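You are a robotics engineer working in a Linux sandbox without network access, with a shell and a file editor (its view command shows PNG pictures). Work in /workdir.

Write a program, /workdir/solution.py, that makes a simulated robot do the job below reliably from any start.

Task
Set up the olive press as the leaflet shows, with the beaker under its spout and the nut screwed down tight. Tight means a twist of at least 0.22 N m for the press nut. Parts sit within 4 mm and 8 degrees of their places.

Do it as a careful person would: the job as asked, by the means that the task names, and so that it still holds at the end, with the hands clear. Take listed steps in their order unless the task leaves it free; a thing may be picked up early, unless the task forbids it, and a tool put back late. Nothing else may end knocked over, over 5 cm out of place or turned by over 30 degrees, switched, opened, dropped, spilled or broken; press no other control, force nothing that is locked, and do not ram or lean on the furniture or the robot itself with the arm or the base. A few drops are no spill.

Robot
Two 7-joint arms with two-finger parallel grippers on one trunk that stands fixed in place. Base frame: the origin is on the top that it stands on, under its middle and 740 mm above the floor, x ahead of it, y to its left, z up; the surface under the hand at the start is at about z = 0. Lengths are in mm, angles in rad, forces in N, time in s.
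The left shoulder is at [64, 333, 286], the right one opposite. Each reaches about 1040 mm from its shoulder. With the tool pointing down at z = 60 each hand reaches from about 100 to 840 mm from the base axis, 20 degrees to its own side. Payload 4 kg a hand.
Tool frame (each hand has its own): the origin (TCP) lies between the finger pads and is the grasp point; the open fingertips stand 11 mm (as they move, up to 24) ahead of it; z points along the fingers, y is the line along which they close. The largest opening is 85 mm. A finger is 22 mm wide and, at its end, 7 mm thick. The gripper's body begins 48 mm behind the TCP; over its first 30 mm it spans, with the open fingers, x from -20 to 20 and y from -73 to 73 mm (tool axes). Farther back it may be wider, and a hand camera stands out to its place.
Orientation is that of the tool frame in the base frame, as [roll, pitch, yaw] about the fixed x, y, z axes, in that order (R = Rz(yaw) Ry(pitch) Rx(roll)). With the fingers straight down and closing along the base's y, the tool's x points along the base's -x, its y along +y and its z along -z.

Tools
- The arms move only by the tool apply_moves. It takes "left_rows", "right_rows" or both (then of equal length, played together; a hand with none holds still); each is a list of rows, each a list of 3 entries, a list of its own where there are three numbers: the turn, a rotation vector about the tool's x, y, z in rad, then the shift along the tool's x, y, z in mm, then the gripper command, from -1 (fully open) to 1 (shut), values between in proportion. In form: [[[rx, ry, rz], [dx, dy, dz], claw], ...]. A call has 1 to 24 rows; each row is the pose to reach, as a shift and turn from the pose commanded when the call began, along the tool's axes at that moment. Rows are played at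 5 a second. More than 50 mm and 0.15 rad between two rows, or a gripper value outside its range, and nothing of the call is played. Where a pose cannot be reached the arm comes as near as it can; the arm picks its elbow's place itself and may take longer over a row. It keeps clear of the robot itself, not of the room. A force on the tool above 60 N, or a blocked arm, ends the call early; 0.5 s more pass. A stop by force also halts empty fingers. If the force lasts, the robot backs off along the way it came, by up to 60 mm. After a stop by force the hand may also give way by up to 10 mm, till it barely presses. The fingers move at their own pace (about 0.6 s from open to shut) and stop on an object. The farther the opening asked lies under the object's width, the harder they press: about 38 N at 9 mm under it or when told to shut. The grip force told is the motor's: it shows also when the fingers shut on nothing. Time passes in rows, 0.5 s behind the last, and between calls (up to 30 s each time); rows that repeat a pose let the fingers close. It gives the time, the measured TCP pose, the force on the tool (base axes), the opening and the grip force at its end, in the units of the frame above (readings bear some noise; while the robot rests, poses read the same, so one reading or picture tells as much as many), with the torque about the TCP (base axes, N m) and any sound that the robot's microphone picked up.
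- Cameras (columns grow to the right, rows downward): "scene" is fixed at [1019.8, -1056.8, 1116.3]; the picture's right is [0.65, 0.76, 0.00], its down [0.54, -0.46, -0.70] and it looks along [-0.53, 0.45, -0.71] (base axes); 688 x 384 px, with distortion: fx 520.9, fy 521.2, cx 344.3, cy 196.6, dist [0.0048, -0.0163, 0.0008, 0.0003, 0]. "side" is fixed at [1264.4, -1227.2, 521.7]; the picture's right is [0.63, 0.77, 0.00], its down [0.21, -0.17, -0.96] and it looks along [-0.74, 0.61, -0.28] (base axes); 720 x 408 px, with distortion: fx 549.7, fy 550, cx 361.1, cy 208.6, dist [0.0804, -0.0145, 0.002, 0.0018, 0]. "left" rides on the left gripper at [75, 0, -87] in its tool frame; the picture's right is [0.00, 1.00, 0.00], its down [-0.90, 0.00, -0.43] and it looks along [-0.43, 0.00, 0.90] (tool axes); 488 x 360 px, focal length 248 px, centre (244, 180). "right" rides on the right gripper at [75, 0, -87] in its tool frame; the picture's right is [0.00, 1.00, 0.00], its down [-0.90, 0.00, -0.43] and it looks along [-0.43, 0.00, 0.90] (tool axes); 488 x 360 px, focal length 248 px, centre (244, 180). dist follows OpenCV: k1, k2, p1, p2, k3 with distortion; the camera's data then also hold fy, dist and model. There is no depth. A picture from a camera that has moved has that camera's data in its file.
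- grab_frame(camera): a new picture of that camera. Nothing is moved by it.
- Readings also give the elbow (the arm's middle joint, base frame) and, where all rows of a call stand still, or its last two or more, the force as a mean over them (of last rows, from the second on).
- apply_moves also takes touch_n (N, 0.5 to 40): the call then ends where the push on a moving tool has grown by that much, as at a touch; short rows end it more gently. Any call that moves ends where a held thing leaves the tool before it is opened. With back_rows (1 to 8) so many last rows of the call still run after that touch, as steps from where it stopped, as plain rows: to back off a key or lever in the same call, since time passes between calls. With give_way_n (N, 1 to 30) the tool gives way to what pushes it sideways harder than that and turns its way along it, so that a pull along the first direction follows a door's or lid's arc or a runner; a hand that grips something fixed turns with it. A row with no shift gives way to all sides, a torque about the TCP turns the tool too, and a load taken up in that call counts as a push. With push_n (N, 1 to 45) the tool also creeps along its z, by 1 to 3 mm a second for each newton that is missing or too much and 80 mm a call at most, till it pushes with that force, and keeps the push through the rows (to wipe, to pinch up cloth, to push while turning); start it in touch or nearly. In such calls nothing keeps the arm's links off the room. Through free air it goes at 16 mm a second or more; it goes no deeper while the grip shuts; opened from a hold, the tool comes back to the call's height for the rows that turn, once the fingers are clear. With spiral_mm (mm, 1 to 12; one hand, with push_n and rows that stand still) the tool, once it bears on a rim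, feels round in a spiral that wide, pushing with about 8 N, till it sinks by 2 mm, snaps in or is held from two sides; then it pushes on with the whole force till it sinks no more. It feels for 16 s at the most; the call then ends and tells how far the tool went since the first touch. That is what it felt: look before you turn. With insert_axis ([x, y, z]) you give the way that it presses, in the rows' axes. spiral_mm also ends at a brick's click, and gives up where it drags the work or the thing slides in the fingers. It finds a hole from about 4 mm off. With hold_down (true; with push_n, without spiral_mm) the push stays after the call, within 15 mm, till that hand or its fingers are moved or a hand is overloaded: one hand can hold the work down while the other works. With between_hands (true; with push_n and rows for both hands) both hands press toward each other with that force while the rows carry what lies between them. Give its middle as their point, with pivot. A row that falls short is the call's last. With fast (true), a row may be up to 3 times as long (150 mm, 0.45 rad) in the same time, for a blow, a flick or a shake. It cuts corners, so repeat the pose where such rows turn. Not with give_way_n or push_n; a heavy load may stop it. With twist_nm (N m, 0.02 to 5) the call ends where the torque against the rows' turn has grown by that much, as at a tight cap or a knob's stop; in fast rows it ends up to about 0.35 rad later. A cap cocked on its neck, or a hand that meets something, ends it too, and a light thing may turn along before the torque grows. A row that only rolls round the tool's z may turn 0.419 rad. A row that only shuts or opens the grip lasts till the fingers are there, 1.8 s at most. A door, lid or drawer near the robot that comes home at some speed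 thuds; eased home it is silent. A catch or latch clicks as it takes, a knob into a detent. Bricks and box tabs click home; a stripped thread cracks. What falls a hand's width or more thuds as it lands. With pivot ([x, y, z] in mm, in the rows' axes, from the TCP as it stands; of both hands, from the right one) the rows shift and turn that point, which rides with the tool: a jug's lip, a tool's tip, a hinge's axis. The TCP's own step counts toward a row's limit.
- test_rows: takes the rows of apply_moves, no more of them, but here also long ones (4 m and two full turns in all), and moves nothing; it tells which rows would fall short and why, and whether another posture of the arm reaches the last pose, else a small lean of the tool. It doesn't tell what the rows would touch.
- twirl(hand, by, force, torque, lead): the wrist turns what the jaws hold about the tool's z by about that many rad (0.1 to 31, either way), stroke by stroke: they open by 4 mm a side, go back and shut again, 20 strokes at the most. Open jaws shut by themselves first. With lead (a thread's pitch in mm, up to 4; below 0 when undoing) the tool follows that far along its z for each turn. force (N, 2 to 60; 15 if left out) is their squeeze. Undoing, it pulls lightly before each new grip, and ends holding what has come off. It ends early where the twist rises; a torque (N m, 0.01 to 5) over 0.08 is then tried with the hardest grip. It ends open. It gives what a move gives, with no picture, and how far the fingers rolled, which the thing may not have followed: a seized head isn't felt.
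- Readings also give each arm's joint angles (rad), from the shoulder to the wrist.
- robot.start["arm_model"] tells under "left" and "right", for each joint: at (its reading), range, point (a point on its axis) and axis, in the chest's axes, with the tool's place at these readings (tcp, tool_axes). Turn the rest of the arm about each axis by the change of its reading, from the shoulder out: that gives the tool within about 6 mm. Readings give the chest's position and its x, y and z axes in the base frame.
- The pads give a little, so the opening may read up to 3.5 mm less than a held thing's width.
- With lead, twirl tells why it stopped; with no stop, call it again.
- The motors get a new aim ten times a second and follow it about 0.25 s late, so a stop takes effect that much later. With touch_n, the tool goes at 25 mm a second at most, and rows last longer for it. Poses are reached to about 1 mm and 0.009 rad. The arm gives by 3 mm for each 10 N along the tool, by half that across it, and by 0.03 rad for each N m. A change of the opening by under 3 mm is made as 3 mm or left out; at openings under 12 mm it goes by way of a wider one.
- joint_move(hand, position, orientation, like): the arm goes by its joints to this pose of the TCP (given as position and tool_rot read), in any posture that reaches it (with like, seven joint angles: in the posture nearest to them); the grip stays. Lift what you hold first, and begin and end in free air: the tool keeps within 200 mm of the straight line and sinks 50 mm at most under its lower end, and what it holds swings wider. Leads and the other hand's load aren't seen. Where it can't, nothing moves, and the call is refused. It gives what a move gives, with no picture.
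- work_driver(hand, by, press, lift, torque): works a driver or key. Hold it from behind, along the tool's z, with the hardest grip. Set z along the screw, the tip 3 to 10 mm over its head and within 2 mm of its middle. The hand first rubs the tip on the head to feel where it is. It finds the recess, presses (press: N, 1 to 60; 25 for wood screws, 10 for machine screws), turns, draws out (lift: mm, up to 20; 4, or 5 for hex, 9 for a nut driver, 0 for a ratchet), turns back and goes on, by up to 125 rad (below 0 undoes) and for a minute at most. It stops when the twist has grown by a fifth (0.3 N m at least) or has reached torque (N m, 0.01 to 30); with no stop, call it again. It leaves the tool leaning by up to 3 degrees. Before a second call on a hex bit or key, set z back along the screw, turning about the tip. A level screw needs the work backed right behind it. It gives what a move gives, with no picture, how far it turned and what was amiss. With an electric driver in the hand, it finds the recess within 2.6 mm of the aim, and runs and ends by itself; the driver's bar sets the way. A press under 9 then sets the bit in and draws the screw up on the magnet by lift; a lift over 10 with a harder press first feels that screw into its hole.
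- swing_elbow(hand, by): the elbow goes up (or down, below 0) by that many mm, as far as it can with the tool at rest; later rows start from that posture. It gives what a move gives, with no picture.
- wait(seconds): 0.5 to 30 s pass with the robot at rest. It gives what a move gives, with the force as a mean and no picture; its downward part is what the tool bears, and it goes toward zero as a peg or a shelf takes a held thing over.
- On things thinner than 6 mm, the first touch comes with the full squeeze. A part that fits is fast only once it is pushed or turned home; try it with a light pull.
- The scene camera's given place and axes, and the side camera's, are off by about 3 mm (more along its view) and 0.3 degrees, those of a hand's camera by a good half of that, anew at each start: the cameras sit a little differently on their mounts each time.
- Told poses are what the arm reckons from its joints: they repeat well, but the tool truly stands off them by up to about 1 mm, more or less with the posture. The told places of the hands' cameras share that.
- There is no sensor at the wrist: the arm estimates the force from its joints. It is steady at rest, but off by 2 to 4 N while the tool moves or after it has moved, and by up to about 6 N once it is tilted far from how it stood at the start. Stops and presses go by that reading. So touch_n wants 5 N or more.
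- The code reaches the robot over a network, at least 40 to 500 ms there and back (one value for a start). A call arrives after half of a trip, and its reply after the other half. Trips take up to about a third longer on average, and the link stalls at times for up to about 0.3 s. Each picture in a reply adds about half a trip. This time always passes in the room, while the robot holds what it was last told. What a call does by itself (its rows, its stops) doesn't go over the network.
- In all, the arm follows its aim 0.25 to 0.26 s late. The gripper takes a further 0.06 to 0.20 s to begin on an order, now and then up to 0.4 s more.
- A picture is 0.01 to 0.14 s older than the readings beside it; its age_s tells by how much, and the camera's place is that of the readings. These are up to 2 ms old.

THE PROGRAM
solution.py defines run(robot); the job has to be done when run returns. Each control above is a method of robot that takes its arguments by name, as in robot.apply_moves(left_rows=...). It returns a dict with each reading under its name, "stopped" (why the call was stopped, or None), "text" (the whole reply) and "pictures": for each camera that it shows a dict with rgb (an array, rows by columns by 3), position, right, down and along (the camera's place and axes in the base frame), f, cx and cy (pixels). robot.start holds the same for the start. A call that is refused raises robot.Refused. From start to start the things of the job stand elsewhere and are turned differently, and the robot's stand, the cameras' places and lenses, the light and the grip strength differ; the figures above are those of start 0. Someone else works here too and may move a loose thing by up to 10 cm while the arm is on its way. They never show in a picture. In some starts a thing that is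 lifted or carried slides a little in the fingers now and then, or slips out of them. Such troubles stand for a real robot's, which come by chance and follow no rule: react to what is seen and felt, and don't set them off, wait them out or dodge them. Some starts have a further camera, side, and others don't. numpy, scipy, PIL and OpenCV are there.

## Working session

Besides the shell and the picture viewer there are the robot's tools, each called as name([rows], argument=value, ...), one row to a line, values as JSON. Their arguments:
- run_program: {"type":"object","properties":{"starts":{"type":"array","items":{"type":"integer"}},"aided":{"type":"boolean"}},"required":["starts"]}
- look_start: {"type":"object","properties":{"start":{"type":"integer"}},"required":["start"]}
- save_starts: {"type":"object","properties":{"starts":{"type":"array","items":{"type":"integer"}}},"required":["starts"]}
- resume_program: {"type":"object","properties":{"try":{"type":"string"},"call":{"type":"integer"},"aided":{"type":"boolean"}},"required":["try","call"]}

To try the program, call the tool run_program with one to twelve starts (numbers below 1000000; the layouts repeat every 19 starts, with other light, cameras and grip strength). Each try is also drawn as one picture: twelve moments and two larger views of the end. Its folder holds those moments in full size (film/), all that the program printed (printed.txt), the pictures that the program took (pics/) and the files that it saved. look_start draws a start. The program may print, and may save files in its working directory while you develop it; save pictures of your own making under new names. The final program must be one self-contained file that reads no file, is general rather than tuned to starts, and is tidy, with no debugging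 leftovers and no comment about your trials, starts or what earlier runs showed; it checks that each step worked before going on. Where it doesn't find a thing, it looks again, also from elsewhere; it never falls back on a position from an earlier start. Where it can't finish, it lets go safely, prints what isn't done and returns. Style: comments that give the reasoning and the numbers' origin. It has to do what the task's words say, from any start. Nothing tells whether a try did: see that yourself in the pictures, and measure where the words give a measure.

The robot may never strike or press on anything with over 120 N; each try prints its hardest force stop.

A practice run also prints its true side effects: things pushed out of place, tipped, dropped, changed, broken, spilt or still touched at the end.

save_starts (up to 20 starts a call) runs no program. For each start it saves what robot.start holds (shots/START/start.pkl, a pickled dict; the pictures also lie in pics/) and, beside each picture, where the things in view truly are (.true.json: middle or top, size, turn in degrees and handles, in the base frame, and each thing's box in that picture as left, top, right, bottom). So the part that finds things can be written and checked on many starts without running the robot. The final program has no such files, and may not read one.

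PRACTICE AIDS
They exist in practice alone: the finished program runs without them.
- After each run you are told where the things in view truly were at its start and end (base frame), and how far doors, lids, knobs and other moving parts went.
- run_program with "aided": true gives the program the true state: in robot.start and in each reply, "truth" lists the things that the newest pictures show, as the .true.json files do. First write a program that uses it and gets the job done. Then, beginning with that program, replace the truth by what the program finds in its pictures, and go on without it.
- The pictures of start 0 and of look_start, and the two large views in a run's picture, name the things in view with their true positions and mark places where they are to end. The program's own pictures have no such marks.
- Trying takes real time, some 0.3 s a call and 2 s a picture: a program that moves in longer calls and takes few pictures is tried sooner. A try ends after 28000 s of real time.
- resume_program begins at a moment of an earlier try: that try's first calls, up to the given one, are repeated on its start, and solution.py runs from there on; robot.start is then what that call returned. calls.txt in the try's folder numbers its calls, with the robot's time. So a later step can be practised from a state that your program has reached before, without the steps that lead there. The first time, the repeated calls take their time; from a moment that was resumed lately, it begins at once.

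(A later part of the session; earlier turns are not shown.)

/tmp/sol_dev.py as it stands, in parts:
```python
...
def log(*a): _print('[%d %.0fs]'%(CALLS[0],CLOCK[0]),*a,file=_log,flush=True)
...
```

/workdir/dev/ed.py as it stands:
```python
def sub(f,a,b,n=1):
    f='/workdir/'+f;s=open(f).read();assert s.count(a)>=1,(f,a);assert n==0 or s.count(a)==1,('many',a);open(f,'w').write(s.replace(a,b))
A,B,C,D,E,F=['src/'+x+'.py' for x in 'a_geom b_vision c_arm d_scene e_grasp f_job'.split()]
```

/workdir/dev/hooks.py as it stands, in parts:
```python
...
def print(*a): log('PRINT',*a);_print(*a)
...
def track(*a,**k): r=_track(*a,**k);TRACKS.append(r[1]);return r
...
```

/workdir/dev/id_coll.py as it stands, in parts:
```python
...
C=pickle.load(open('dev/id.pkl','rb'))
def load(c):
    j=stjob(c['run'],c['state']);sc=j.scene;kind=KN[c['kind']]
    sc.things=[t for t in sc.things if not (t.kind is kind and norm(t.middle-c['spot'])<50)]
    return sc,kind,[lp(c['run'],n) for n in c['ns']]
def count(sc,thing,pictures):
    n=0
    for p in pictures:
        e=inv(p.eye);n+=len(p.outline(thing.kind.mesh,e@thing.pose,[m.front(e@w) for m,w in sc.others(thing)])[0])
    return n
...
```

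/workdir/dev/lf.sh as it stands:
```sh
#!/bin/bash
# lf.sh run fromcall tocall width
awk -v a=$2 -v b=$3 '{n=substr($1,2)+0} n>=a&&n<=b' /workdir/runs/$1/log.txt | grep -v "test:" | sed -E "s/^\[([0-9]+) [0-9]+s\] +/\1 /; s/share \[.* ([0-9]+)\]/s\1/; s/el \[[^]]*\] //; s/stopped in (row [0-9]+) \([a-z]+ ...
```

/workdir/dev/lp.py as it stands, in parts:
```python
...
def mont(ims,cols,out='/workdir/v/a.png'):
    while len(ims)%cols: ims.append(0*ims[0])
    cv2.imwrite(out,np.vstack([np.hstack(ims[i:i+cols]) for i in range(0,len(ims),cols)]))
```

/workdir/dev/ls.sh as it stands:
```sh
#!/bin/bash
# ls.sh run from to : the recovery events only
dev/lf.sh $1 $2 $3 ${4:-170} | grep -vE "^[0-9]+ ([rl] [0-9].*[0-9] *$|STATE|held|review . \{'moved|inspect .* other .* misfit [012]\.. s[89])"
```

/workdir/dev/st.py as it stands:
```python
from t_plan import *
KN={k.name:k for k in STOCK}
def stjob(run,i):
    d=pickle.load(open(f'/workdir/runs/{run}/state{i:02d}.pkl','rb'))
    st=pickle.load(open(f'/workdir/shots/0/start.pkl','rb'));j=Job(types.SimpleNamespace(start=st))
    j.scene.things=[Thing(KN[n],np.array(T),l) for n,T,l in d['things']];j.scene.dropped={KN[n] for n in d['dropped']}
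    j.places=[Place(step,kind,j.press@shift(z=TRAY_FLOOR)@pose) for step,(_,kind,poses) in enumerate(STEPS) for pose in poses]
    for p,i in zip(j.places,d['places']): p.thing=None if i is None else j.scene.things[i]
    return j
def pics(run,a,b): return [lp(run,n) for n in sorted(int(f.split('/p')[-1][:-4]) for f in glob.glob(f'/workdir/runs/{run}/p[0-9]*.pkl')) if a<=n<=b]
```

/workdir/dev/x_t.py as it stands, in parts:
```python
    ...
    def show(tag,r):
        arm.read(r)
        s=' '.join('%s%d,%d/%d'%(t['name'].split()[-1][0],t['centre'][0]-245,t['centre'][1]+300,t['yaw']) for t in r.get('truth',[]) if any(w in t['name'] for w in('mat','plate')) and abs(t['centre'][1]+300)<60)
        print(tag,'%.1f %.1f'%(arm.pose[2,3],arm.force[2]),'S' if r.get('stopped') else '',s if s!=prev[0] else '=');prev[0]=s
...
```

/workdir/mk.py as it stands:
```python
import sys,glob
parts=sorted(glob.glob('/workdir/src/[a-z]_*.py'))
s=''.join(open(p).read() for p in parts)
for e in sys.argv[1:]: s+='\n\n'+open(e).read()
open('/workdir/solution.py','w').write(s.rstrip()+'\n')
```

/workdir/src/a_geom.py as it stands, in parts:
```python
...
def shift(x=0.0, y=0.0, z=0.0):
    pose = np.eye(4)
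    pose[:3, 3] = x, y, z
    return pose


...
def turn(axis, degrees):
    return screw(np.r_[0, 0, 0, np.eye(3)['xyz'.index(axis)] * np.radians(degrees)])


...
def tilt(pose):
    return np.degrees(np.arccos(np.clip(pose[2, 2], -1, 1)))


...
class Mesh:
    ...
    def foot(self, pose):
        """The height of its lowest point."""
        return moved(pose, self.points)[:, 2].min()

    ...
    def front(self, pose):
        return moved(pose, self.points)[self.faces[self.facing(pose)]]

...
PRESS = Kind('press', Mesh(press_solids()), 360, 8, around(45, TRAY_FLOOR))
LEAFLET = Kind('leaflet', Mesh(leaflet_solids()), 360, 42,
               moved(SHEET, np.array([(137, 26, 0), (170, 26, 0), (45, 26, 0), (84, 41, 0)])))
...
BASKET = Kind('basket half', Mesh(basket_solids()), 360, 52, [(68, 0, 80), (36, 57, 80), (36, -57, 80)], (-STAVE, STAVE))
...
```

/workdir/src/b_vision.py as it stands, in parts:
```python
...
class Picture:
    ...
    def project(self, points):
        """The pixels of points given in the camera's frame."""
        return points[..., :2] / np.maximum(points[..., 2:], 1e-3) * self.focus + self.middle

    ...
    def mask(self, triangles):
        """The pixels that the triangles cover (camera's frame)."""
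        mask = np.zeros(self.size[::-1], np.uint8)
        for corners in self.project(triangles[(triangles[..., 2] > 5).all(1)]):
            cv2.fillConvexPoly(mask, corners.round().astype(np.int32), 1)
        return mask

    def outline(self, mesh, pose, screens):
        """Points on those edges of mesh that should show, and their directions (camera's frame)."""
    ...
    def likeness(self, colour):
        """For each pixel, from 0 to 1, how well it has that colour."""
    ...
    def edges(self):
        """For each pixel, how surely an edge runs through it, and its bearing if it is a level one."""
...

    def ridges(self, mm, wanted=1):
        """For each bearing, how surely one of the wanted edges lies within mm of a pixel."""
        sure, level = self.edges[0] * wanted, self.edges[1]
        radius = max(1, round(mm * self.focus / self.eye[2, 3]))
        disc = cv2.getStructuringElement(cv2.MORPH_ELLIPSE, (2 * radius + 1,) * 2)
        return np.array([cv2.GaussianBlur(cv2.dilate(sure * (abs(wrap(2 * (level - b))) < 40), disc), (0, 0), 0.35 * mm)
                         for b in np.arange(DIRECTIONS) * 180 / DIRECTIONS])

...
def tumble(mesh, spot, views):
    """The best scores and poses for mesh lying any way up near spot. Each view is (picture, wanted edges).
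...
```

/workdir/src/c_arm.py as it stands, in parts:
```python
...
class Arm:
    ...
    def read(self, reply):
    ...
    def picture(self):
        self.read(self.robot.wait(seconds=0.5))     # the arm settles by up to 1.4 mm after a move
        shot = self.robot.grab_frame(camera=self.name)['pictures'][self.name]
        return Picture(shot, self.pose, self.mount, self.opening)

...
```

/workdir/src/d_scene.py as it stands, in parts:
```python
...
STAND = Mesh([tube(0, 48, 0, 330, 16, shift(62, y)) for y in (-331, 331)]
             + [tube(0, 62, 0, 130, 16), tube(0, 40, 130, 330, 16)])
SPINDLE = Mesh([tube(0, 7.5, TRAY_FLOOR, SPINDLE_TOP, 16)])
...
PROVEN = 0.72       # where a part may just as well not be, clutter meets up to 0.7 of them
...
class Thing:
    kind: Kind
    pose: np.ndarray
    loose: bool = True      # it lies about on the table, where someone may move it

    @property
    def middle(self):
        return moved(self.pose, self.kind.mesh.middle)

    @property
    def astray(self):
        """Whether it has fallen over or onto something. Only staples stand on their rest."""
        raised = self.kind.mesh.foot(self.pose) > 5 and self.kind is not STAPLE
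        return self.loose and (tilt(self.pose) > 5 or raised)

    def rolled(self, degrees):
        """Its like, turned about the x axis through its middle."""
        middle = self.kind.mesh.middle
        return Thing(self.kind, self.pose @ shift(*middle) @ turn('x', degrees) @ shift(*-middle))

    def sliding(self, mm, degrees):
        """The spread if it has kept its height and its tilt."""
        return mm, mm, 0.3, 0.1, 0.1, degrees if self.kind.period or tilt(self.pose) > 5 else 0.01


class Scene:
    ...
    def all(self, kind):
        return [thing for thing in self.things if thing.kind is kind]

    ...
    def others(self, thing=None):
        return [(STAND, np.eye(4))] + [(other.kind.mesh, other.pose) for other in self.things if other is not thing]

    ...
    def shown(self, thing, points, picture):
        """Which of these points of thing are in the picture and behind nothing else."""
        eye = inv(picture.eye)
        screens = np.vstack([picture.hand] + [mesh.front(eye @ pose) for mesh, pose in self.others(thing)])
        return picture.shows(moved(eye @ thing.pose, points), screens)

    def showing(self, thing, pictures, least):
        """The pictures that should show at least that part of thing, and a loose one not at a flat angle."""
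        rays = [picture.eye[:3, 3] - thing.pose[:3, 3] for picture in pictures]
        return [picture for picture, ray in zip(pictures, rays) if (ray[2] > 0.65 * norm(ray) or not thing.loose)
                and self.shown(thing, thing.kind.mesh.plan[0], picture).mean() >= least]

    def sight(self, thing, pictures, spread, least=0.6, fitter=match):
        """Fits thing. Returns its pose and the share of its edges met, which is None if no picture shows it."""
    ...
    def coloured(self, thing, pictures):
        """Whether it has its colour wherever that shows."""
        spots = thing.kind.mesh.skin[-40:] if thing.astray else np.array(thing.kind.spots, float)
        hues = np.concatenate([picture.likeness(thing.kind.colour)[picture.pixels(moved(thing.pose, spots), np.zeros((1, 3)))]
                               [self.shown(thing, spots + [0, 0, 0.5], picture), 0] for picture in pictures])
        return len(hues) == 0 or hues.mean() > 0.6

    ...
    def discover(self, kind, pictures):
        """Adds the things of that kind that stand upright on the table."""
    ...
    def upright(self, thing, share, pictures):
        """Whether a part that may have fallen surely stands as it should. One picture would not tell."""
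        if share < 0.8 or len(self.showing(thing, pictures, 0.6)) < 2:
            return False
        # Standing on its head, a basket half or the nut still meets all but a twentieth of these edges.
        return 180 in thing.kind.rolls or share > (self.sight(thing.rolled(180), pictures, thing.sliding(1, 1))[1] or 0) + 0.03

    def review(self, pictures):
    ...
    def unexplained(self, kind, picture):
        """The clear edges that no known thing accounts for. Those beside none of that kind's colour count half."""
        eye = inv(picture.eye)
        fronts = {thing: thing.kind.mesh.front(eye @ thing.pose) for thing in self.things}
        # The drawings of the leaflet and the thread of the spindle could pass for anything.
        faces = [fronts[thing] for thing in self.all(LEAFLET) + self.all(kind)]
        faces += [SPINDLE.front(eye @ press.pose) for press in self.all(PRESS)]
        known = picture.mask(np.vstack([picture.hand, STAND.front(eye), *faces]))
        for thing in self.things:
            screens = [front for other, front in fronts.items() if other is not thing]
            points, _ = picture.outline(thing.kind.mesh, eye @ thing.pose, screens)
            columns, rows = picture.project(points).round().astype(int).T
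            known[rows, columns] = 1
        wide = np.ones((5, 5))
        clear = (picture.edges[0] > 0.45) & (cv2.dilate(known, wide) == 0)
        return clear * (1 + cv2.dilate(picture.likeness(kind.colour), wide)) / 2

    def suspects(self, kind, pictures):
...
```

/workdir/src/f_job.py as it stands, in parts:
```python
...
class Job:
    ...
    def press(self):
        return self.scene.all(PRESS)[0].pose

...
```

View /workdir/v/a.png

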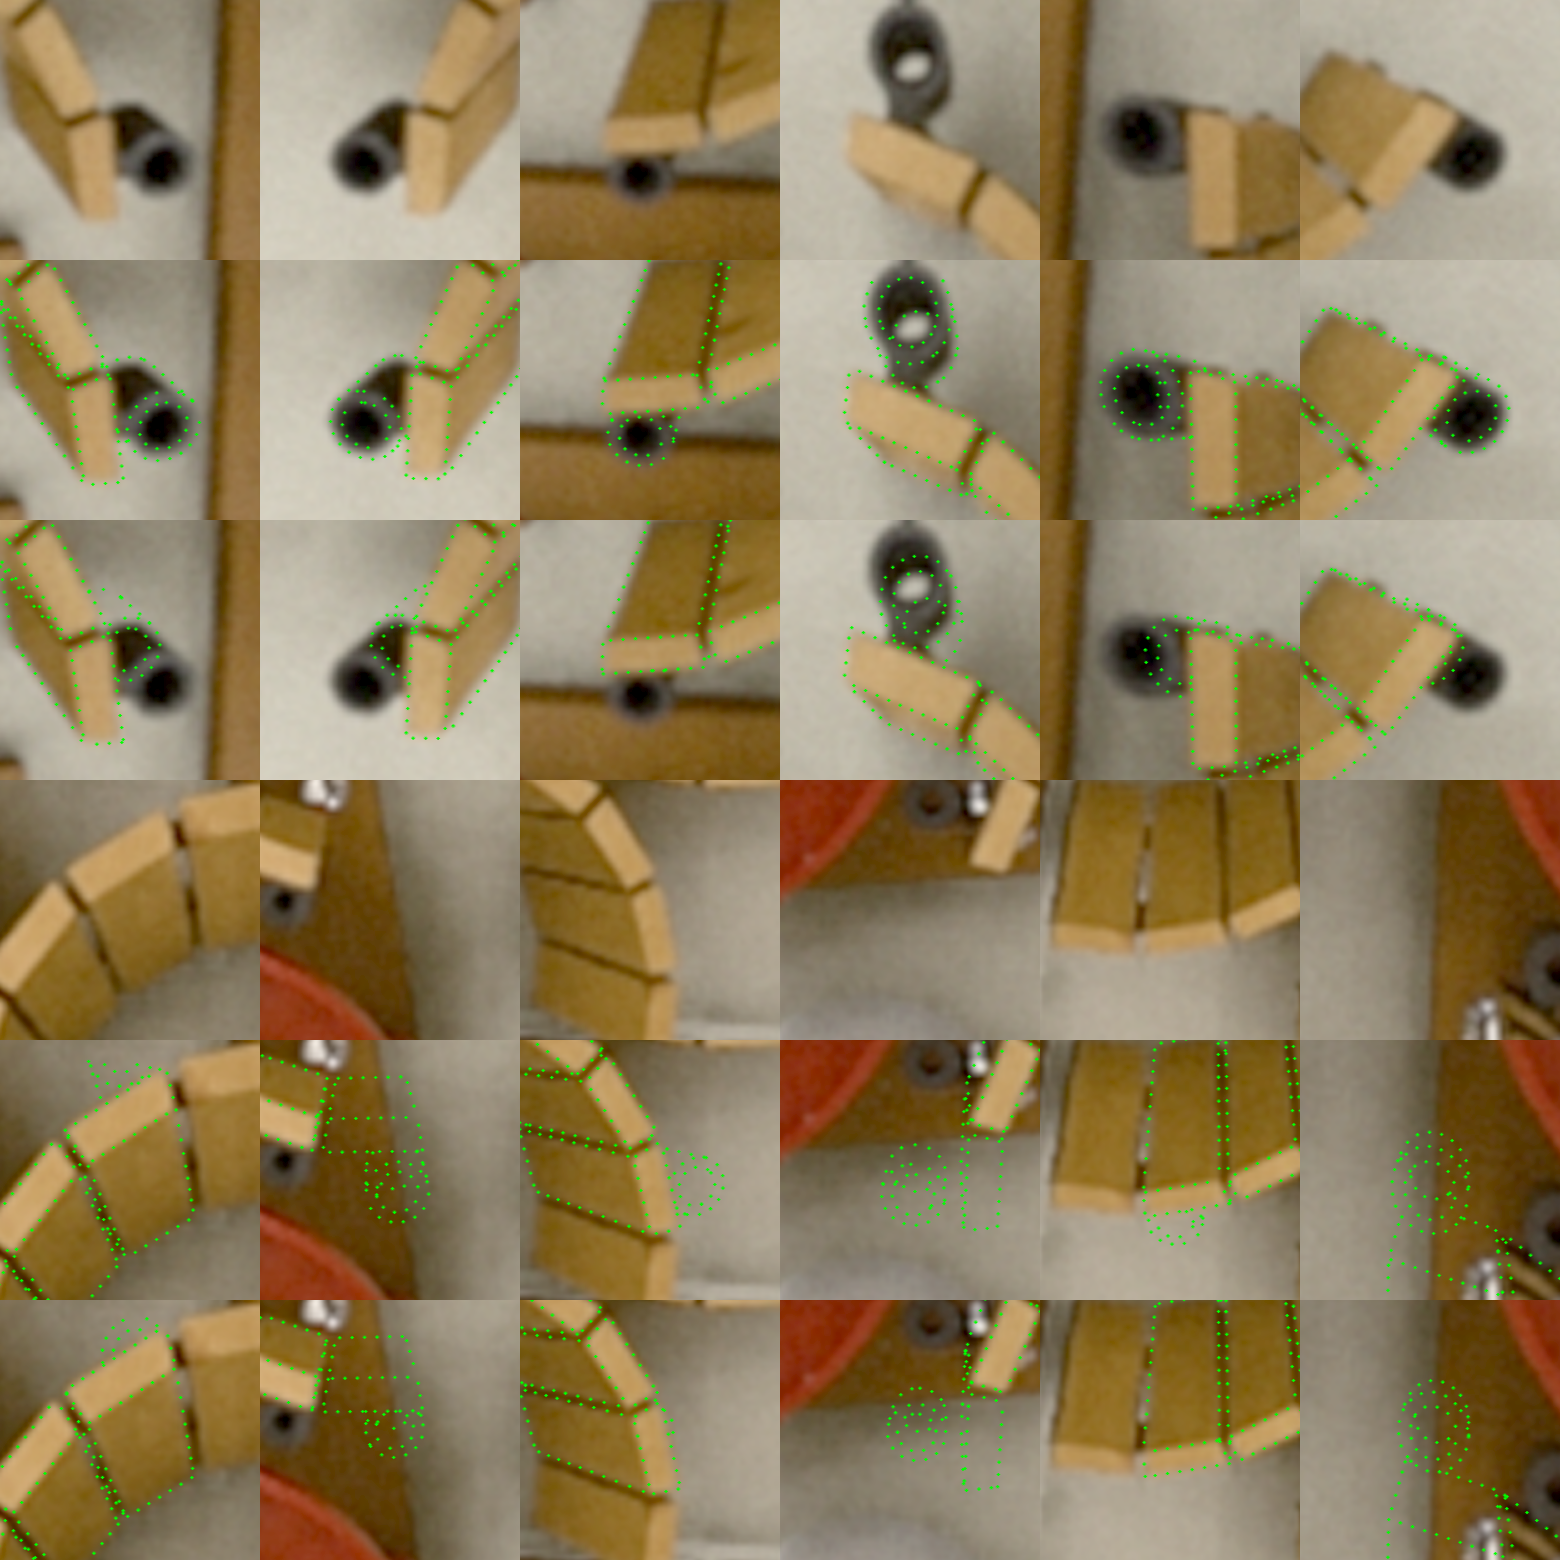

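```bash
cd /workdir && export OMP_NUM_THREADS=1 PYTHONPATH=$PYTHONPATH:dev && cat > dev/t_ex.py <<'E'
from id_coll import *
O=pickle.load(open('dev/idA.pkl','rb'))
def expl(sc,thing,P,w=3,th=.45):
    n=0
    for p in P:
        e=inv(p.eye);pts=p.outline(thing.kind.mesh,e@thing.pose,[m.front(e@w_) for m,w_ in sc.others(thing)])[0]
        m=np.zeros(p.size[::-1],np.uint8);c,r=p.project(pts).round().astype(int).T;m[r,c]=1
        n+=((p.edges[0]>th)*cv2.dilate(m,np.ones((w,w)))).sum()
    return n
for i,F in O.items():
    sc,kind,P=load(C[i]);t=C[i]['truth'];print(i,kind.name,t and t.get('tilt',0))
    for f in sorted(F,key=lambda f:-f['share'])[:6]:
        if f['share']>.65: th=Thing(kind,f['pose']);print('    tilt %3d share %.3f n %d'%(tilt(f['pose']),f['share'],f['n']),[expl(sc,th,P,w,t) for w in (3,5) for t in (.45,.6)])
print('far')
for run,a,b,st,true in [('028_start58',770,791,None,180),('033_start76',370,388,None,0),('033_start76',505,525,None,0),('033_start76',640,661,None,0),('033_start77',385,408,None,0)]:
    import re
    L=open(f'runs/{run}/log.txt').read();s=next(int(y) for x,y in re.findall(r'\[(\d+) \d+s\] STATE (\d+)',L) if int(x)>=b)
    sc=stjob(run,s).scene;P=pics(run,a,b)[-3:];old=[t for t in sc.all(BASKET) if t.loose];sc.things=[t for t in sc.things if t not in old];sc.dropped=set()
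    sc.discover(BASKET,P)
    for th in [t for t in sc.all(BASKET) if t.loose]:
        sc.things.remove(th);r=th.rolled(180)
        for x in th,r:
            x.pose,sh=sc.sight(x,P,x.sliding(1,1));print(run,b,true,x.middle,'tilt',round(tilt(x.pose)),sh,count(sc,x,P),[expl(sc,x,P,w,t) for w in (3,5) for t in (.45,.6)])
E
python3 dev/t_ex.py
```

```text
132 basket half 0
    tilt 179 share 0.853 n 1455 [np.uint64(4725), np.uint64(4294), np.uint64(5230), np.uint64(4621)]
    tilt   0 share 0.824 n 1569 [np.uint64(5133), np.uint64(4736), np.uint64(5695), np.uint64(5112)]
134 basket half 0
    tilt 179 share 0.825 n 1388 [np.uint64(4538), np.uint64(4465), np.uint64(5155), np.uint64(5001)]
    tilt 179 share 0.812 n 1391 [np.uint64(4538), np.uint64(4462), np.uint64(5156), np.uint64(4998)]
    tilt   0 share 0.796 n 1497 [np.uint64(5010), np.uint64(4937), np.uint64(5668), np.uint64(5510)]
    tilt   0 share 0.792 n 1495 [np.uint64(5003), np.uint64(4928), np.uint64(5678), np.uint64(5514)]
    tilt   1 share 0.725 n 1541 [np.uint64(4707), np.uint64(4543), np.uint64(5719), np.uint64(5348)]
    tilt 176 share 0.693 n 1426 [np.uint64(4270), np.uint64(3914), np.uint64(5330), np.uint64(4714)]
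157 basket half 0
    tilt 179 share 0.938 n 680 [np.uint64(1674), np.uint64(1648), np.uint64(1853), np.uint64(1757)]
    tilt 179 share 0.936 n 681 [np.uint64(1657), np.uint64(1634), np.uint64(1848), np.uint64(1758)]
    tilt   0 share 0.932 n 727 [np.uint64(1790), np.uint64(1771), np.uint64(1970), np.uint64(1893)]
    tilt   0 share 0.926 n 724 [np.uint64(1780), np.uint64(1760), np.uint64(1958), np.uint64(1883)]
    tilt 179 share 0.920 n 687 [np.uint64(1670), np.uint64(1646), np.uint64(1868), np.uint64(1770)]
    tilt   6 share 0.708 n 774 [np.uint64(1555), np.uint64(1383), np.uint64(2084), np.uint64(1734)]
146 basket half None
    tilt   0 share 0.925 n 1555 [np.uint64(4321), np.uint64(4250), np.uint64(4641), np.uint64(4477)]
    tilt 179 share 0.925 n 1447 [np.uint64(3946), np.uint64(3875), np.uint64(4260), np.uint64(4093)]
    tilt 179 share 0.917 n 1447 [np.uint64(3944), np.uint64(3872), np.uint64(4268), np.uint64(4100)]
    tilt   0 share 0.917 n 1555 [np.uint64(4322), np.uint64(4252), np.uint64(4657), np.uint64(4491)]
    tilt 179 share 0.795 n 1453 [np.uint64(3346), np.uint64(3258), np.uint64(3671), np.uint64(3464)]
    tilt 179 share 0.786 n 1455 [np.uint64(3335), np.uint64(3239), np.uint64(3684), np.uint64(3468)]
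163 half plate 0
    tilt   1 share 0.945 n 698 [np.uint64(1982), np.uint64(1974), np.uint64(2294), np.uint64(2227)]
    tilt 177 share 0.940 n 565 [np.uint64(1514), np.uint64(1505), np.uint64(1755), np.uint64(1684)]
    tilt   1 share 0.938 n 725 [np.uint64(2002), np.uint64(1994), np.uint64(2321), np.uint64(2241)]
    tilt   0 share 0.938 n 741 [np.uint64(2000), np.uint64(1991), np.uint64(2308), np.uint64(2236)]
    tilt   0 share 0.938 n 740 [np.uint64(1992), np.uint64(1983), np.uint64(2311), np.uint64(2237)]
    tilt   0 share 0.936 n 741 [np.uint64(2004), np.uint64(1995), np.uint64(2308), np.uint64(2235)]
58 nut 180
    tilt 179 share 0.876 n 605 [np.uint64(2424), np.uint64(2390), np.uint64(2864), np.uint64(2796)]
    tilt 178 share 0.872 n 599 [np.uint64(2414), np.uint64(2383), np.uint64(2858), np.uint64(2792)]
    tilt 177 share 0.869 n 601 [np.uint64(2419), np.uint64(2388), np.uint64(2839), np.uint64(2777)]
    tilt 178 share 0.854 n 606 [np.uint64(2394), np.uint64(2360), np.uint64(2862), np.uint64(2800)]
    tilt   1 share 0.834 n 600 [np.uint64(2373), np.uint64(2343), np.uint64(2854), np.uint64(2779)]
    tilt   1 share 0.833 n 595 [np.uint64(2378), np.uint64(2352), np.uint64(2854), np.uint64(2783)]
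141 nut 0
    tilt   0 share 0.932 n 594 [np.uint64(2211), np.uint64(2188), np.uint64(2522), np.uint64(2469)]
    tilt   0 share 0.932 n 601 [np.uint64(2213), np.uint64(2189), np.uint64(2539), np.uint64(2481)]
    tilt   0 share 0.931 n 596 [np.uint64(2212), np.uint64(2189), np.uint64(2521), np.uint64(2468)]
    tilt   0 share 0.925 n 600 [np.uint64(2213), np.uint64(2186), np.uint64(2547), np.uint64(2489)]
    tilt   0 share 0.923 n 598 [np.uint64(2220), np.uint64(2197), np.uint64(2518), np.uint64(2471)]
    tilt 179 share 0.902 n 588 [np.uint64(2162), np.uint64(2138), np.uint64(2573), np.uint64(2518)]
47 basket half None
    tilt 167 share 0.855 n 1258 [np.uint64(3622), np.uint64(3386), np.uint64(4271), np.uint64(3845)]
    tilt  12 share 0.828 n 1316 [np.uint64(3667), np.uint64(3402), np.uint64(4336), np.uint64(3870)]
    tilt 156 share 0.706 n 1570 [np.uint64(3847), np.uint64(3164), np.uint64(5100), np.uint64(4011)]
    tilt  23 share 0.686 n 1588 [np.uint64(3926), np.uint64(3248), np.uint64(5155), np.uint64(4074)]
    tilt 156 share 0.654 n 1422 [np.uint64(3602), np.uint64(2719), np.uint64(4916), np.uint64(3535)]
8 basket half 0
    tilt 179 share 0.834 n 1386 [np.uint64(4383), np.uint64(4087), np.uint64(4994), np.uint64(4477)]
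    tilt   0 share 0.803 n 1503 [np.uint64(4833), np.uint64(4537), np.uint64(5413), np.uint64(4919)]
    tilt 179 share 0.728 n 1385 [np.uint64(3785), np.uint64(3427), np.uint64(4365), np.uint64(3766)]
    tilt   0 share 0.687 n 1486 [np.uint64(3800), np.uint64(3405), np.uint64(4410), np.uint64(3763)]
140 basket half 0
    tilt   0 share 0.911 n 1531 [np.uint64(4291), np.uint64(4175), np.uint64(4697), np.uint64(4474)]
    tilt   0 share 0.910 n 1530 [np.uint64(4298), np.uint64(4179), np.uint64(4704), np.uint64(4479)]
    tilt 179 share 0.908 n 1429 [np.uint64(3901), np.uint64(3785), np.uint64(4313), np.uint64(4090)]
    tilt 179 share 0.907 n 1429 [np.uint64(3902), np.uint64(3788), np.uint64(4312), np.uint64(4092)]
    tilt 179 share 0.903 n 1423 [np.uint64(3913), np.uint64(3794), np.uint64(4331), np.uint64(4102)]
    tilt   0 share 0.898 n 1537 [np.uint64(4291), np.uint64(4173), np.uint64(4693), np.uint64(4471)]
165 half plate 0
    tilt   0 share 0.940 n 630 [np.uint64(1983), np.uint64(1975), np.uint64(2350), np.uint64(2247)]
    tilt   0 share 0.937 n 633 [np.uint64(1970), np.uint64(1963), np.uint64(2335), np.uint64(2244)]
    tilt   0 share 0.937 n 634 [np.uint64(1971), np.uint64(1964), np.uint64(2341), np.uint64(2248)]
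    tilt 179 share 0.930 n 515 [np.uint64(1550), np.uint64(1542), np.uint64(1818), np.uint64(1723)]
    tilt   0 share 0.929 n 640 [np.uint64(1992), np.uint64(1985), np.uint64(2382), np.uint64(2269)]
    tilt 179 share 0.928 n 515 [np.uint64(1551), np.uint64(1541), np.uint64(1828), np.uint64(1728)]
far
028_start58 791 180 [ 227.7 -544.5   40.2] tilt 0 0.8835845896147404 1675 [np.uint64(4946), np.uint64(4877), np.uint64(5633), np.uint64(5402)]
028_start58 791 180 [ 228.1 -544.3   40.9] tilt 180 0.8672782874617737 1636 [np.uint64(4868), np.uint64(4720), np.uint64(5552), np.uint64(5202)]
028_start58 791 180 [ 382.6 -624.8   40.5] tilt 0 0.8161822466614297 1270 [np.uint64(3368), np.uint64(3328), np.uint64(3742), np.uint64(3623)]
028_start58 791 180 [ 382.6 -624.7   40.4] tilt 180 0.8766778523489933 1192 [np.uint64(3391), np.uint64(3356), np.uint64(3760), np.uint64(3646)]
033_start76 388 0 [ 207.8 -515.5   40.8] tilt 0 0.8181102362204724 1270 [np.uint64(4085), np.uint64(3948), np.uint64(4585), np.uint64(4333)]
033_start76 388 0 [ 207.8 -515.5   40.8] tilt 180 0.8367683429513603 1212 [np.uint64(3829), np.uint64(3651), np.uint64(4346), np.uint64(4033)]
033_start76 525 0 [ 399.8 -641.3   40.1] tilt 0 0.7830045523520486 1319 [np.uint64(4362), np.uint64(4296), np.uint64(4861), np.uint64(4696)]
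033_start76 525 0 [ 399.8 -641.3   40.1] tilt 180 0.8262610088070457 1248 [np.uint64(4068), np.uint64(4005), np.uint64(4584), np.uint64(4418)]
033_start76 661 0 [ 400.1 -640.3   39.8] tilt 0 0.7694081475787855 1300 [np.uint64(4147), np.uint64(4089), np.uint64(4593), np.uint64(4465)]
033_start76 661 0 [ 400.1 -640.2   39.8] tilt 180 0.8003300330033003 1213 [np.uint64(3787), np.uint64(3729), np.uint64(4266), np.uint64(4133)]
033_start77 408 0 [399.6 217.5  39.6] tilt 0 0.8981958762886598 778 [np.uint64(2113), np.uint64(2087), np.uint64(2304), np.uint64(2237)]
033_start77 408 0 [399.6 217.5  39.6] tilt 180 0.9026063100137174 730 [np.uint64(1919), np.uint64(1889), np.uint64(2144), np.uint64(2079)]
```

```bash
cd /workdir && dev/ls.sh 033_start75 470 960 | head -70; sed -n '/^5[12][0-9] /p' runs/033_start75/joints.txt | cut -c1-90 | head -30
```

```text
487 review 3 {'lacks': ['staple']}
487 suspects staple 3 [[257, -589, 3], [282, -542, 30], [379, -342, 38], [412, -445, 18], [166, -452, 24]]
512 identify staple 3 [257. -589. 3.] (array([259., -590., 5.]), 'tilt', 83) best shares [91 90 87 82]
513 plan staple FALLEN tilt83 w34 -> tilt89 to [400. -657.] right at [277.4 -603.6 2. ] lean -90 room 9.2/16.9 ease 11/23
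520 r 1 [249.6 -584.4 32.8] F [-0.3 0.4 -0.9] w 0.0 31.4 STOP row 1 held
520 PRINT Setback: the fingers did not close on the staple.
526 TRUTH odd ('basket staple', [263.0, -579.0, 4.0], -40.0, 90, [0.0, 8.0])
545 review 3 {'lacks': ['staple']}
545 suspects staple 3 [[264, -580, 6], [505, -392, 19], [138, -425, 19], [408, -461, 22]]
567 identify staple 3 [264. -580. 6.] (array([264., -579., 6.]), 'tilt', 86) best shares [91 90 89 84]
568 plan staple FALLEN tilt86 w4 -> tilt89 to [423. -680.] right at [281.5 -593.9 4.2] lean -90 room 1.0/3.9 ease 7/23
578 PRINT Setback: the fingers did not close on the staple.
584 TRUTH odd ('basket staple', [263.0, -579.0, 4.0], -41.0, 90, [0.0, 8.0])
604 review 3 {'lacks': ['staple']}
604 suspects staple 3 [[263, -580, 7], [503, -520, 17], [409, -456, 22], [148, -439, 10]]
626 identify staple 3 [263. -580. 7.] (array([264., -580., 5.]), 'tilt', 89) best shares [90 89 87 87]
639 NUDGE staple [264. -580. 5.] [400. -680.] right [228. -562.8 111.6]
644 TRUTH odd ('basket staple', [281.0, -617.0, 4.0], -63.0, 90, [0.0, 8.0])
656 suspects staple 3 [[282, -618, 5], [504, -564, 18], [284, -565, 17], [142, -424, 32], [423, -457, 22]]
681 identify staple 3 [282. -618. 5.] (array([281., -618., 7.]), 'tilt', 87) best shares [91 90 90 88]
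684 plan staple FALLEN tilt87 w4 -> tilt89 to [389. -700.] right at [291.5 -638.7 6.1] lean -66 room 7.0/3.9 ease 45/40
692 PRINT Setback: the fingers did not close on the staple.
717 review 3 {'lacks': ['staple']}
717 suspects staple 3 [[280, -618, 6], [282, -555, 17], [142, -411, 29], [406, -462, 23]]
738 identify staple 3 [280. -618. 6.] (array([280., -618., 5.]), 'tilt', 82) best shares [90 90 89 85]
739 plan staple FALLEN tilt81 w4 -> tilt89 to [380. -691.] right at [290.9 -638.5 2. ] lean -54 room 2.2/4.0 ease 26/31
765 TRUTH odd ('basket staple', [401.0, -680.0, 4.0], -150.0, 90, [0.0, 8.0])
778 review 3 {'lacks': ['staple']}
778 suspects staple 3 [[400, -680, 6], [511, -636, 16], [512, -767, 16], [427, -430, 21]]
800 identify staple 3 [400. -680. 6.] (array([400., -680., 5.]), 'tilt', 92) best shares [93 93 90 90]
803 plan staple FALLEN tilt92 w34 -> tilt0 right at [379.9 -691.6 6.2] lean -30 room 5.1/3.8 ease 17/28
822 DROP staple at [380.8 -690.9 39.6] 1 of 32 w 0.0
822 PRINT Setback: forced drop.
827 TRUTH odd ('basket staple', [376.0, -684.0, 4.0], -139.0, 90, [0.0, 8.0])
840 inspect beaker fresh [128.7 0.7 16.4 0.2 0.8 0.1] misfit 1.2 s93 SECOND LOOK
853 r 0 {'hand': 'right', 'position': [193.4, -365.3, 323.4], 'like': [-0.2547489217498503, -0.4288874505876424, 0.0, 2.121, 0.0018472551933599948, 1.4551462441761376, 1.
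856 inspect basket half fresh [0.1 0.2 74.6 -0.1 0.1 -179.9] misfit 0.7 s94 SECOND LOOK
871 inspect basket half fresh [-0.9 -0.1 75.3 0.1 0.4 -0.1] misfit 1.1 s91 SECOND LOOK
892 review 3 {'lacks': ['staple']}
892 suspects staple 3 [[375, -684, 6], [510, -743, 20], [511, -600, 17], [512, -644, 14], [513, -700, 14]]
917 identify staple 3 [375. -684. 6.] (array([375., -685., 5.]), 'tilt', 85) best shares [94 93 89 86]
917 Traceback (most recent call last):
510 apply r 887.4 [ 216 -598  100] [-67  21  -8 128   5  31  68] [ 115 -470  679]
511 wait r 888.6 [ 216 -598  100] [-67  21  -8 128   5  31  67] [ 115 -470  679]
514 apply r 902.0 [ 236 -592  110] [-54  22   1 123   2  39  36] [ 148 -458  677]
515 apply r 903.3 [ 254 -587  111] [-48  24   6 119  -3  44  18] [ 169 -461  670]
516 wait r 904.5 [ 253 -586  111] [-48  24   6 120  -3  43  18] [ 169 -461  671]
518 apply r 906.7 [ 253 -586  111] [-48  24   6 120  -3  43  18] [ 169 -461  671]
519 apply r 911.2 [ 249 -583   31] [-50  35   5 124  -5  28  20] [ 211 -517  632]
520 apply r 912.8 [ 250 -584   33] [-50  34   5 124  -5  28  20] [ 210 -516  633]
521 apply r 914.1 [ 250 -584   33] [-50  34   5 124  -5  28  20] [ 209 -516  632]
522 apply r 916.8 [ 253 -589   78] [-49  28   6 121  -4  37  19] [ 187 -484  656]
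523 apply r 918.1 [ 253 -588  110] [-48  24   6 120  -3  43  18] [ 169 -462  670]
524 apply r 919.9 [ 253 -588  110] [-48  24   6 120  -3  43  18] [ 170 -462  670]
525 wait r 921.0 [ 253 -588  110] [-48  24   6 120  -3  43  18] [ 170 -462  670]
528 apply r 923.6 [ 259 -587  163] [-44  17  13 118  -8  50  -7] [ 143 -418  689]
529 apply r 925.3 [ 266 -585  216] [-36  10  21 114  -7  58 -47] [ 118 -379  700]
```

```bash
cd /workdir && export OMP_NUM_THREADS=1 PYTHONPATH=$PYTHONPATH:dev && cp -r src src_old7 && cat > /tmp/e1.py <<'E'
from ed import *
sub(D,'''        # Standing on its head, a basket half or the nut still meets all but a twentieth of these edges.
        return 180 in thing.kind.rolls or share > (self.sight(thing.rolled(180), pictures, thing.sliding(1, 1))[1] or 0) + 0.03
''','''        rival = thing.rolled(180)
        rival.pose, other = self.sight(rival, pictures, thing.sliding(1, 1))
        return 180 in thing.kind.rolls or self.evidence(thing, share, pictures) > 1.02 * self.evidence(rival, other or 0, pictures)

    def traced(self, thing, picture, width):
        """The pixels along those edges of thing that should show."""
        eye = inv(picture.eye)
        screens = [mesh.front(eye @ pose) for mesh, pose in self.others(thing)]
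        points, _ = picture.outline(thing.kind.mesh, eye @ thing.pose, screens)
        columns, rows = picture.project(points).round().astype(int).T
        lines = np.zeros(picture.size[::-1], np.uint8)
        lines[rows, columns] = 1
        return cv2.dilate(lines, np.ones((width, width)))

    def evidence(self, thing, share, pictures):
        """How many clear edges it accounts for. By the share alone, a pose that hides its lugs or fin would do as well."""
        return np.sqrt(share) * sum(picture.clear[self.traced(thing, picture, 3) > 0].sum() for picture in pictures)
''')
sub(D,'''        fronts = {thing: thing.kind.mesh.front(eye @ thing.pose) for thing in self.things}
        # The drawings of the leaflet and the thread of the spindle could pass for anything.
        faces = [fronts[thing] for thing in self.all(LEAFLET) + self.all(kind)]
        faces += [SPINDLE.front(eye @ press.pose) for press in self.all(PRESS)]
        known = picture.mask(np.vstack([picture.hand, STAND.front(eye), *faces]))
        for thing in self.things:
            screens = [front for other, front in fronts.items() if other is not thing]
            points, _ = picture.outline(thing.kind.mesh, eye @ thing.pose, screens)
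            columns, rows = picture.project(points).round().astype(int).T
            known[rows, columns] = 1
        wide = np.ones((5, 5))
        clear = (picture.edges[0] > 0.45) & (cv2.dilate(known, wide) == 0)
        return clear * (1 + cv2.dilate(picture.likeness(kind.colour), wide)) / 2
''','''        # The drawings of the leaflet and the thread of the spindle could pass for anything.
        faces = [thing.kind.mesh.front(eye @ thing.pose) for thing in self.all(LEAFLET) + self.all(kind)]
        faces += [SPINDLE.front(eye @ press.pose) for press in self.all(PRESS)]
        known = cv2.dilate(picture.mask(np.vstack([picture.hand, STAND.front(eye), *faces])), wide)
        known += sum(self.traced(thing, picture, 5) for thing in self.things)
        return picture.clear * (known == 0) * (1 + cv2.dilate(picture.likeness(kind.colour), wide)) / 2
''')
sub(D,'''        eye = inv(picture.eye)
        # The drawings''','''        eye, wide = inv(picture.eye), np.ones((5, 5))
        # The drawings''')
sub(B,'''    def ridges(self''','''    @property
    def clear(self):
        return self.edges[0] > 0.45

    def ridges(self''')
E
python3 /tmp/e1.py && python3 mk.py && cat > dev/id_coll2.py <<'E'
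from id_coll import *
out={}
for i in [int(a) for a in sys.argv[2:]]:
    c=C[i];sc,kind,P=load(c);t0=time.time();mesh=kind.mesh;found=[]
    views=[(p,sc.unexplained(kind,p)) for p in P]
    for g,(score,pose) in enumerate(tumble(mesh,c['spot'],views)):
      for flip,dbl in itertools.product((0,180),(0,*kind.doubles)):
        thing=min((Thing(kind,pose@turn('z',dbl)).rolled(flip+roll) for roll in kind.rolls),key=lambda l:tilt(l.pose))
        sh=sc.showing(thing,P,0.4)
        if len(sh)>1:
            thing.pose,share=track(mesh,thing.pose,sh,[(1,1,1,2,2,2),(2,2,3,5,5,5)],sc.others(),shift(*thing.middle))
            found.append(dict(g=g,score=score,pose=thing.pose,mid=thing.middle,share=share,ev=sc.evidence(thing,1,P),un=sum(w[sc.traced(thing,p,3)>0].sum() for p,w in views),k=len(sh),col=sc.coloured(thing,sh),foot=mesh.foot(thing.pose)))
    out[i]=found;t=c['truth']
    ok=[f for f in found if f['share']>PROVEN and f['col'] and f['foot']>-5]
    s='%d %s true %s %.0fs'%(i,c['kind'],t and (t['centre'],t.get('tilt',0)),time.time()-t0)
    for key in (lambda f:f['share']*f['score']**.5,lambda f:f['ev']*f['share']**.5,lambda f:f['un']*f['share']**.5,lambda f:f['un']*f['share']):
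        if ok: f=max(ok,key=key);s+=' | %s t%d s%d'%((f['mid']-(t['centre'] if t else c['spot'])).round().astype(int),tilt(f['pose']),100*f['share'])
    print(s,flush=True);pickle.dump(out,open(sys.argv[1],'wb'))
E
timeout 575 python3 dev/id_coll2.py dev/idB.pkl 1 25 26 29 30 49 54 55 60 125 126 127 128 129 131 149 150 151 160 162 13 14 20 24 57 124 142 153 166 163 47 12 7 15 132 58
```

```text
1 staple true ([316.0, -546.0, 26.0], 54) 12s
25 staple true ([259.0, -271.0, 125.0], 90) 8s | [ 0 -2  0] t90 s91 | [ 0 -2  0] t90 s85 | [ 0 -2  0] t90 s85 | [ 0 -2  0] t90 s85
26 staple true ([286.0, -291.0, 125.0], 90) 8s | [ 0 -1 -1] t88 s84 | [-1 -2  0] t89 s79 | [-1 -2  0] t89 s79 | [-1 -2  0] t89 s79
29 staple true ([212.0, -555.0, 4.0], 90) 11s | [ 1  0 -2] t83 s87 | [1 0 0] t85 s89 | [1 0 0] t85 s89 | [1 0 0] t85 s89
30 staple true ([228.0, -546.0, 4.0], 90) 8s | [ 0  0 -2] t83 s92 | [ 1 -1  1] t92 s89 | [ 1 -1  1] t92 s89 | [ 1 -1  1] t92 s89
49 staple true ([460.0, -521.0, 4.0], 90) 8s | [ 0  0 -1] t93 s90 | [ 0  0 -2] t92 s89 | [ 0  0 -2] t92 s89 | [ 0  0 -2] t92 s89
54 staple true ([375.0, -533.0, 17.0], 90) 8s | [ 0 -2  1] t90 s89 | [-3  0  2] t108 s73 | [-3  0  2] t108 s73 | [ 0 -2  1] t90 s89
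55 staple true ([401.0, -502.0, 4.0], 90) 8s | [2 0 1] t90 s89 | [2 0 1] t90 s89 | [2 0 1] t90 s89 | [2 0 1] t90 s89
60 staple true ([277.0, -310.0, 125.0], 90) 8s | [-1 -1  1] t93 s88 | [-1 -1  1] t91 s87 | [-1 -1  1] t91 s87 | [-1 -1  1] t91 s87
125 staple true ([259.0, -589.0, 4.0], 90) 8s | [ 0 -1 -2] t82 s91 | [ 1 -1  1] t92 s87 | [ 1 -1  1] t92 s87 | [ 0 -1 -2] t82 s91
126 staple true ([263.0, -579.0, 4.0], 90) 7s | [ 1  0 -1] t80 s90 | [ 0 -1  1] t85 s82 | [ 0 -1  1] t85 s82 | [ 0 -1  1] t85 s82
127 staple true ([263.0, -579.0, 4.0], 90) 8s | [ 0 -1 -1] t88 s89 | [ 1 -1  1] t90 s85 | [ 1 -1 -1] t86 s88 | [ 1 -1 -1] t86 s88
128 staple true ([281.0, -617.0, 4.0], 90) 7s | [ 0 -1  1] t88 s90 | [-1 -2  0] t94 s85 | [-1 -2  0] t94 s85 | [ 0 -1  1] t88 s90
129 staple true ([281.0, -617.0, 4.0], 90) 9s | [-1 -1 -2] t82 s89 | [-1 -1 -2] t82 s89 | [-1 -1 -2] t82 s89 | [-1 -1 -2] t81 s90
131 staple true ([376.0, -684.0, 4.0], 90) 9s | [-1 -1  1] t90 s93 | [-2 -1  0] t91 s91 | [-2 -1  0] t91 s91 | [-2 -1  0] t91 s91
149 staple true ([219.0, -274.0, 125.0], 90) 9s | [ 0 -1  0] t93 s86 | [ 0 -1  0] t92 s87 | [ 0 -1  0] t91 s89 | [ 0 -1  0] t91 s89
150 staple true ([361.0, 179.0, 4.0], 90) 7s | [-2  1 -1] t89 s87 | [-1  1 -1] t90 s87 | [-1  1 -1] t90 s87 | [-1  1 -1] t90 s87
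151 staple true ([425.0, 110.0, 16.0], 90) 7s | [-1  1  0] t92 s80 | [-1  0  1] t97 s78 | [-1  0  1] t97 s78 | [-1  0  1] t97 s78
160 staple true ([455.0, -526.0, 4.0], 90) 7s | [ 1  0 -1] t89 s83 | [1 0 0] t87 s86 | [1 0 0] t87 s86 | [1 0 0] t87 s86
162 staple true ([408.0, -496.0, 4.0], 90) 7s | [0 1 0] t84 s85 | [0 1 0] t84 s85 | [0 1 0] t84 s85 | [0 1 0] t84 s85
13 mat true ([365.0, -364.0, 63.0], 42) 9s | [ 1 -1  1] t41 s98 | [ 1 -1  1] t41 s99 | [ 1 -1  1] t41 s99 | [ 1 -1  1] t41 s99
14 mat true ([389.0, -411.0, 26.0], 16) 8s | [0 0 2] t16 s93 | [0 0 2] t16 s93 | [0 0 2] t16 s93 | [0 0 2] t16 s93
20 thrust disc true ([352.0, -584.0, 15.0], 10) 8s | [0 1 0] t9 s93 | [0 1 0] t9 s93 | [0 1 0] t9 s93 | [0 1 0] t9 s93
24 block true ([384.0, -200.0, 28.0], 90) 7s | [-1  1  0] t5 s93 | [-1  1  0] t5 s93 | [-1  1  0] t5 s93 | [-1  1  0] t5 s93
57 half plate true ([373.0, 74.0, 30.0], 18) 8s | [1 0 2] t17 s84 | [1 0 1] t17 s85 | [1 0 1] t17 s85 | [1 0 1] t17 s85
124 beaker true ([185.0, -819.0, 26.0], 86) 10s | [ 0 -1  1] t84 s77 | [ 0 -1  1] t84 s77 | [ 0 -1  1] t84 s77 | [ 0 -1  1] t84 s77
142 mat true ([387.0, -541.0, 34.0], 156) 9s
153 nut true None 9s | [ 0 -1  0] t90 s85 | [ 0 -1 -1] t89 s88 | [ 0 -1 -1] t89 s88 | [ 0 -1 -1] t89 s88
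166 half plate true ([344.0, -188.0, 30.0], 20) 9s | [0 0 1] t19 s90 | [0 0 1] t19 s90 | [0 0 1] t19 s90 | [0 0 1] t19 s90
163 half plate true ([344.0, -195.0, 32.0], 0) 8s | [0 0 1] t1 s93 | [0 0 1] t0 s93 | [0 0 1] t0 s93 | [0 0 1] t0 s93
47 basket half true None 33s | [-21 -21 -46] t167 s91 | [-21 -21 -46] t167 s91 | [-21 -21 -46] t167 s91 | [-21 -21 -46] t167 s91
12 basket half true ([362.0, -100.0, 45.0], 7) 41s | [0 0 1] t173 s86 | [0 0 1] t6 s84 | [0 0 1] t6 s84 | [0 0 1] t6 s84
7 basket half true ([128.0, 37.0, 35.0], 90) 44s | [-1 -1  0] t89 s80 | [-1 -1  0] t89 s80 | [-1 -1  0] t89 s80 | [-1 -1  0] t89 s80
15 basket half true ([81.0, -62.0, 35.0], 90) 41s | [ 0 -1  1] t89 s84 | [ 0 -1  2] t89 s84 | [ 0 -1  2] t89 s84 | [ 0 -1  2] t89 s84
132 basket half true ([209.0, -516.0, 40.0], 0) 36s | [-1  1  1] t179 s85 | [-1  1  1] t0 s82 | [-1  1  1] t0 s82 | [-1  1  1] t0 s82
58 nut true ([238.0, -62.0, 11.0], 180) 8s | [ 1  1 -1] t177 s86 | [ 1  1 -2] t179 s87 | [ 1  1 -2] t179 s87 | [ 1  1 -2] t179 s87
```

```bash
cd /workdir && export OMP_NUM_THREADS=1 PYTHONPATH=$PYTHONPATH:dev && cat > /tmp/t.py <<'E'
from id_coll import *
O=pickle.load(open('dev/idB.pkl','rb'))
for i,F in O.items():
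    ok=[f for f in F if f['share']>PROVEN and f['col'] and f['foot']>-5]
    if not ok: print(i,[(round(f['share'],2),f['col'],round(f['foot']),round(tilt(f['pose']))) for f in F]);continue
    a=max(ok,key=lambda f:f['ev']*f['share']);b=max(ok,key=lambda f:f['un']*f['share'])
    if a is not b: print(i,[(round(tilt(f['pose'])),round(f['share'],2),f['mid']) for f in (a,b)],C[i]['truth']['centre'])
E
python3 /tmp/t.py; dev/ls.sh 033_start78 200 330
```

```text
1 [(np.float64(0.67), np.False_, -2, 76), (np.float64(0.69), np.True_, -8, 104), (np.float64(0.66), np.False_, 3, 69), (np.float64(0.67), np.False_, -7, 120), (np.float64(0.59), np.True_, -2, 70), (np.float64(0.69), np.False_, -6, 106), (np.float64(0.66), np.False_, -2, 88), (np.float64(0.65), np.True_, -3, 96), (np.float64(0.71), np.False_, 0, 68), (np.float64(0.68), np.True_, -5, 107)]
25 [(88, np.float64(0.9), array([ 259.2, -272.4,  125.5])), (91, np.float64(0.86), array([ 259.4, -272.5,  125.2]))] [259.0, -271.0, 125.0]
20 [(10, np.float64(0.93), array([ 352.1, -583.4,   15.4])), (10, np.float64(0.93), array([ 352. , -583.4,   15.4]))] [352.0, -584.0, 15.0]
142 [(np.float64(0.71), np.True_, -13, 24), (np.float64(0.71), np.True_, -13, 24), (np.float64(0.68), np.True_, -12, 28), (np.float64(0.68), np.True_, -12, 28), (np.float64(0.7), np.True_, -13, 40), (np.float64(0.7), np.True_, -13, 40), (np.float64(0.72), np.True_, -17, 39), (np.float64(0.72), np.True_, -17, 39), (np.float64(0.72), np.True_, -15, 40), (np.float64(0.72), np.True_, -15, 40)]
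163 [(1, np.float64(0.94), array([ 343.9, -194.7,   33. ])), (0, np.float64(0.94), array([ 343.8, -194.8,   32.8]))] [344.0, -195.0, 32.0]
204 PRINT Setback: the beaker is not where it was put.
204 inspect LOST [39 48 47 47 47]
225 review 3 {'lacks': ['mat', 'beaker']}
225 suspects mat 3 [[391, -551, 30]]
247 identify mat 3 [391. -551. 30.] (array([387., -541., 34.]), 'tilt', 24) best shares [98 98 69 69]
247 suspects beaker 3 [[374, -272, 36], [180, -119, 27], [368, -493, 28]]
267 identify beaker 3 [374. -272. 36.] (array([373., -273., 39.]), 'tilt', 0) best shares [93 92 92 92]
275 plan beaker to [374. -300.] left at [372.8 -273.2 16.5] lean 20 room 19.0/8.9 ease 16/18
306 inspect beaker fresh [128.6 -0. 15.7 -0. 0.2 -0. ] misfit 0.4 s89 
311 plan mat FALLEN tilt23 w41 -> tilt0 right at [391. -537.9 23.7] lean -30 room 9.5/3.4 ease 33/34
```

```bash
cd /workdir && export OMP_NUM_THREADS=1 PYTHONPATH=$PYTHONPATH:dev && cat > /tmp/t.py <<'E'
from id_coll import *
c=C[142];sc,kind,P=load(c)
print([(t.kind.name,t.middle.round()) for t in sc.things if norm(t.middle-c['spot'])<150])
views=[(p,sc.unexplained(kind,p)) for p in P]
for d in ([0,0,0],[.3,.2,-.3],[-.4,.3,.1],[2,1,0],[-3,4,2]):
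    R=tumble(kind.mesh,c['spot']+d,views);print(d,[(round(s,2),Thing(kind,T).middle.round(),round(tilt(T))) for s,T in R[:3]])
mont([ov(p,[(kind.mesh,R[0][1])],2) for p in P]+[cv2.cvtColor(cv2.resize((w*255).astype(np.uint8),None,fx=2,fy=2),cv2.COLOR_GRAY2BGR) for _,w in views][:1],2)
E
python3 /tmp/t.py
```

```text
[('mat', array([ 429., -504.,   12.])), ('staple rest', array([ 308., -505.,   21.])), ('staple', array([ 309., -533.,   37.])), ('staple', array([ 308., -477.,   37.]))]
[0, 0, 0] [(np.float64(3.77), array([ 384., -542.,   19.]), 25), (np.float64(3.71), array([ 385., -543.,   24.]), 148), (np.float64(3.69), array([ 382., -545.,   32.]), 139)]
[0.3, 0.2, -0.3] [(np.float64(3.78), array([ 383., -545.,   29.]), 40), (np.float64(3.77), array([ 382., -545.,   25.]), 145), (np.float64(3.66), array([ 383., -546.,   30.]), 140)]
[-0.4, 0.3, 0.1] [(np.float64(3.76), array([ 386., -540.,   15.]), 165), (np.float64(3.73), array([ 380., -542.,   26.]), 146), (np.float64(3.72), array([ 387., -540.,   25.]), 25)]
[2, 1, 0] [(np.float64(3.88), array([ 382., -545.,   26.]), 144), (np.float64(3.72), array([ 383., -546.,   26.]), 143), (np.float64(3.71), array([ 383., -546.,   29.]), 40)]
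[-3, 4, 2] [(np.float64(3.85), array([ 382., -546.,   28.]), 141), (np.float64(3.73), array([ 385., -543.,   26.]), 29), (np.float64(3.68), array([ 382., -545.,   25.]), 145)]
```

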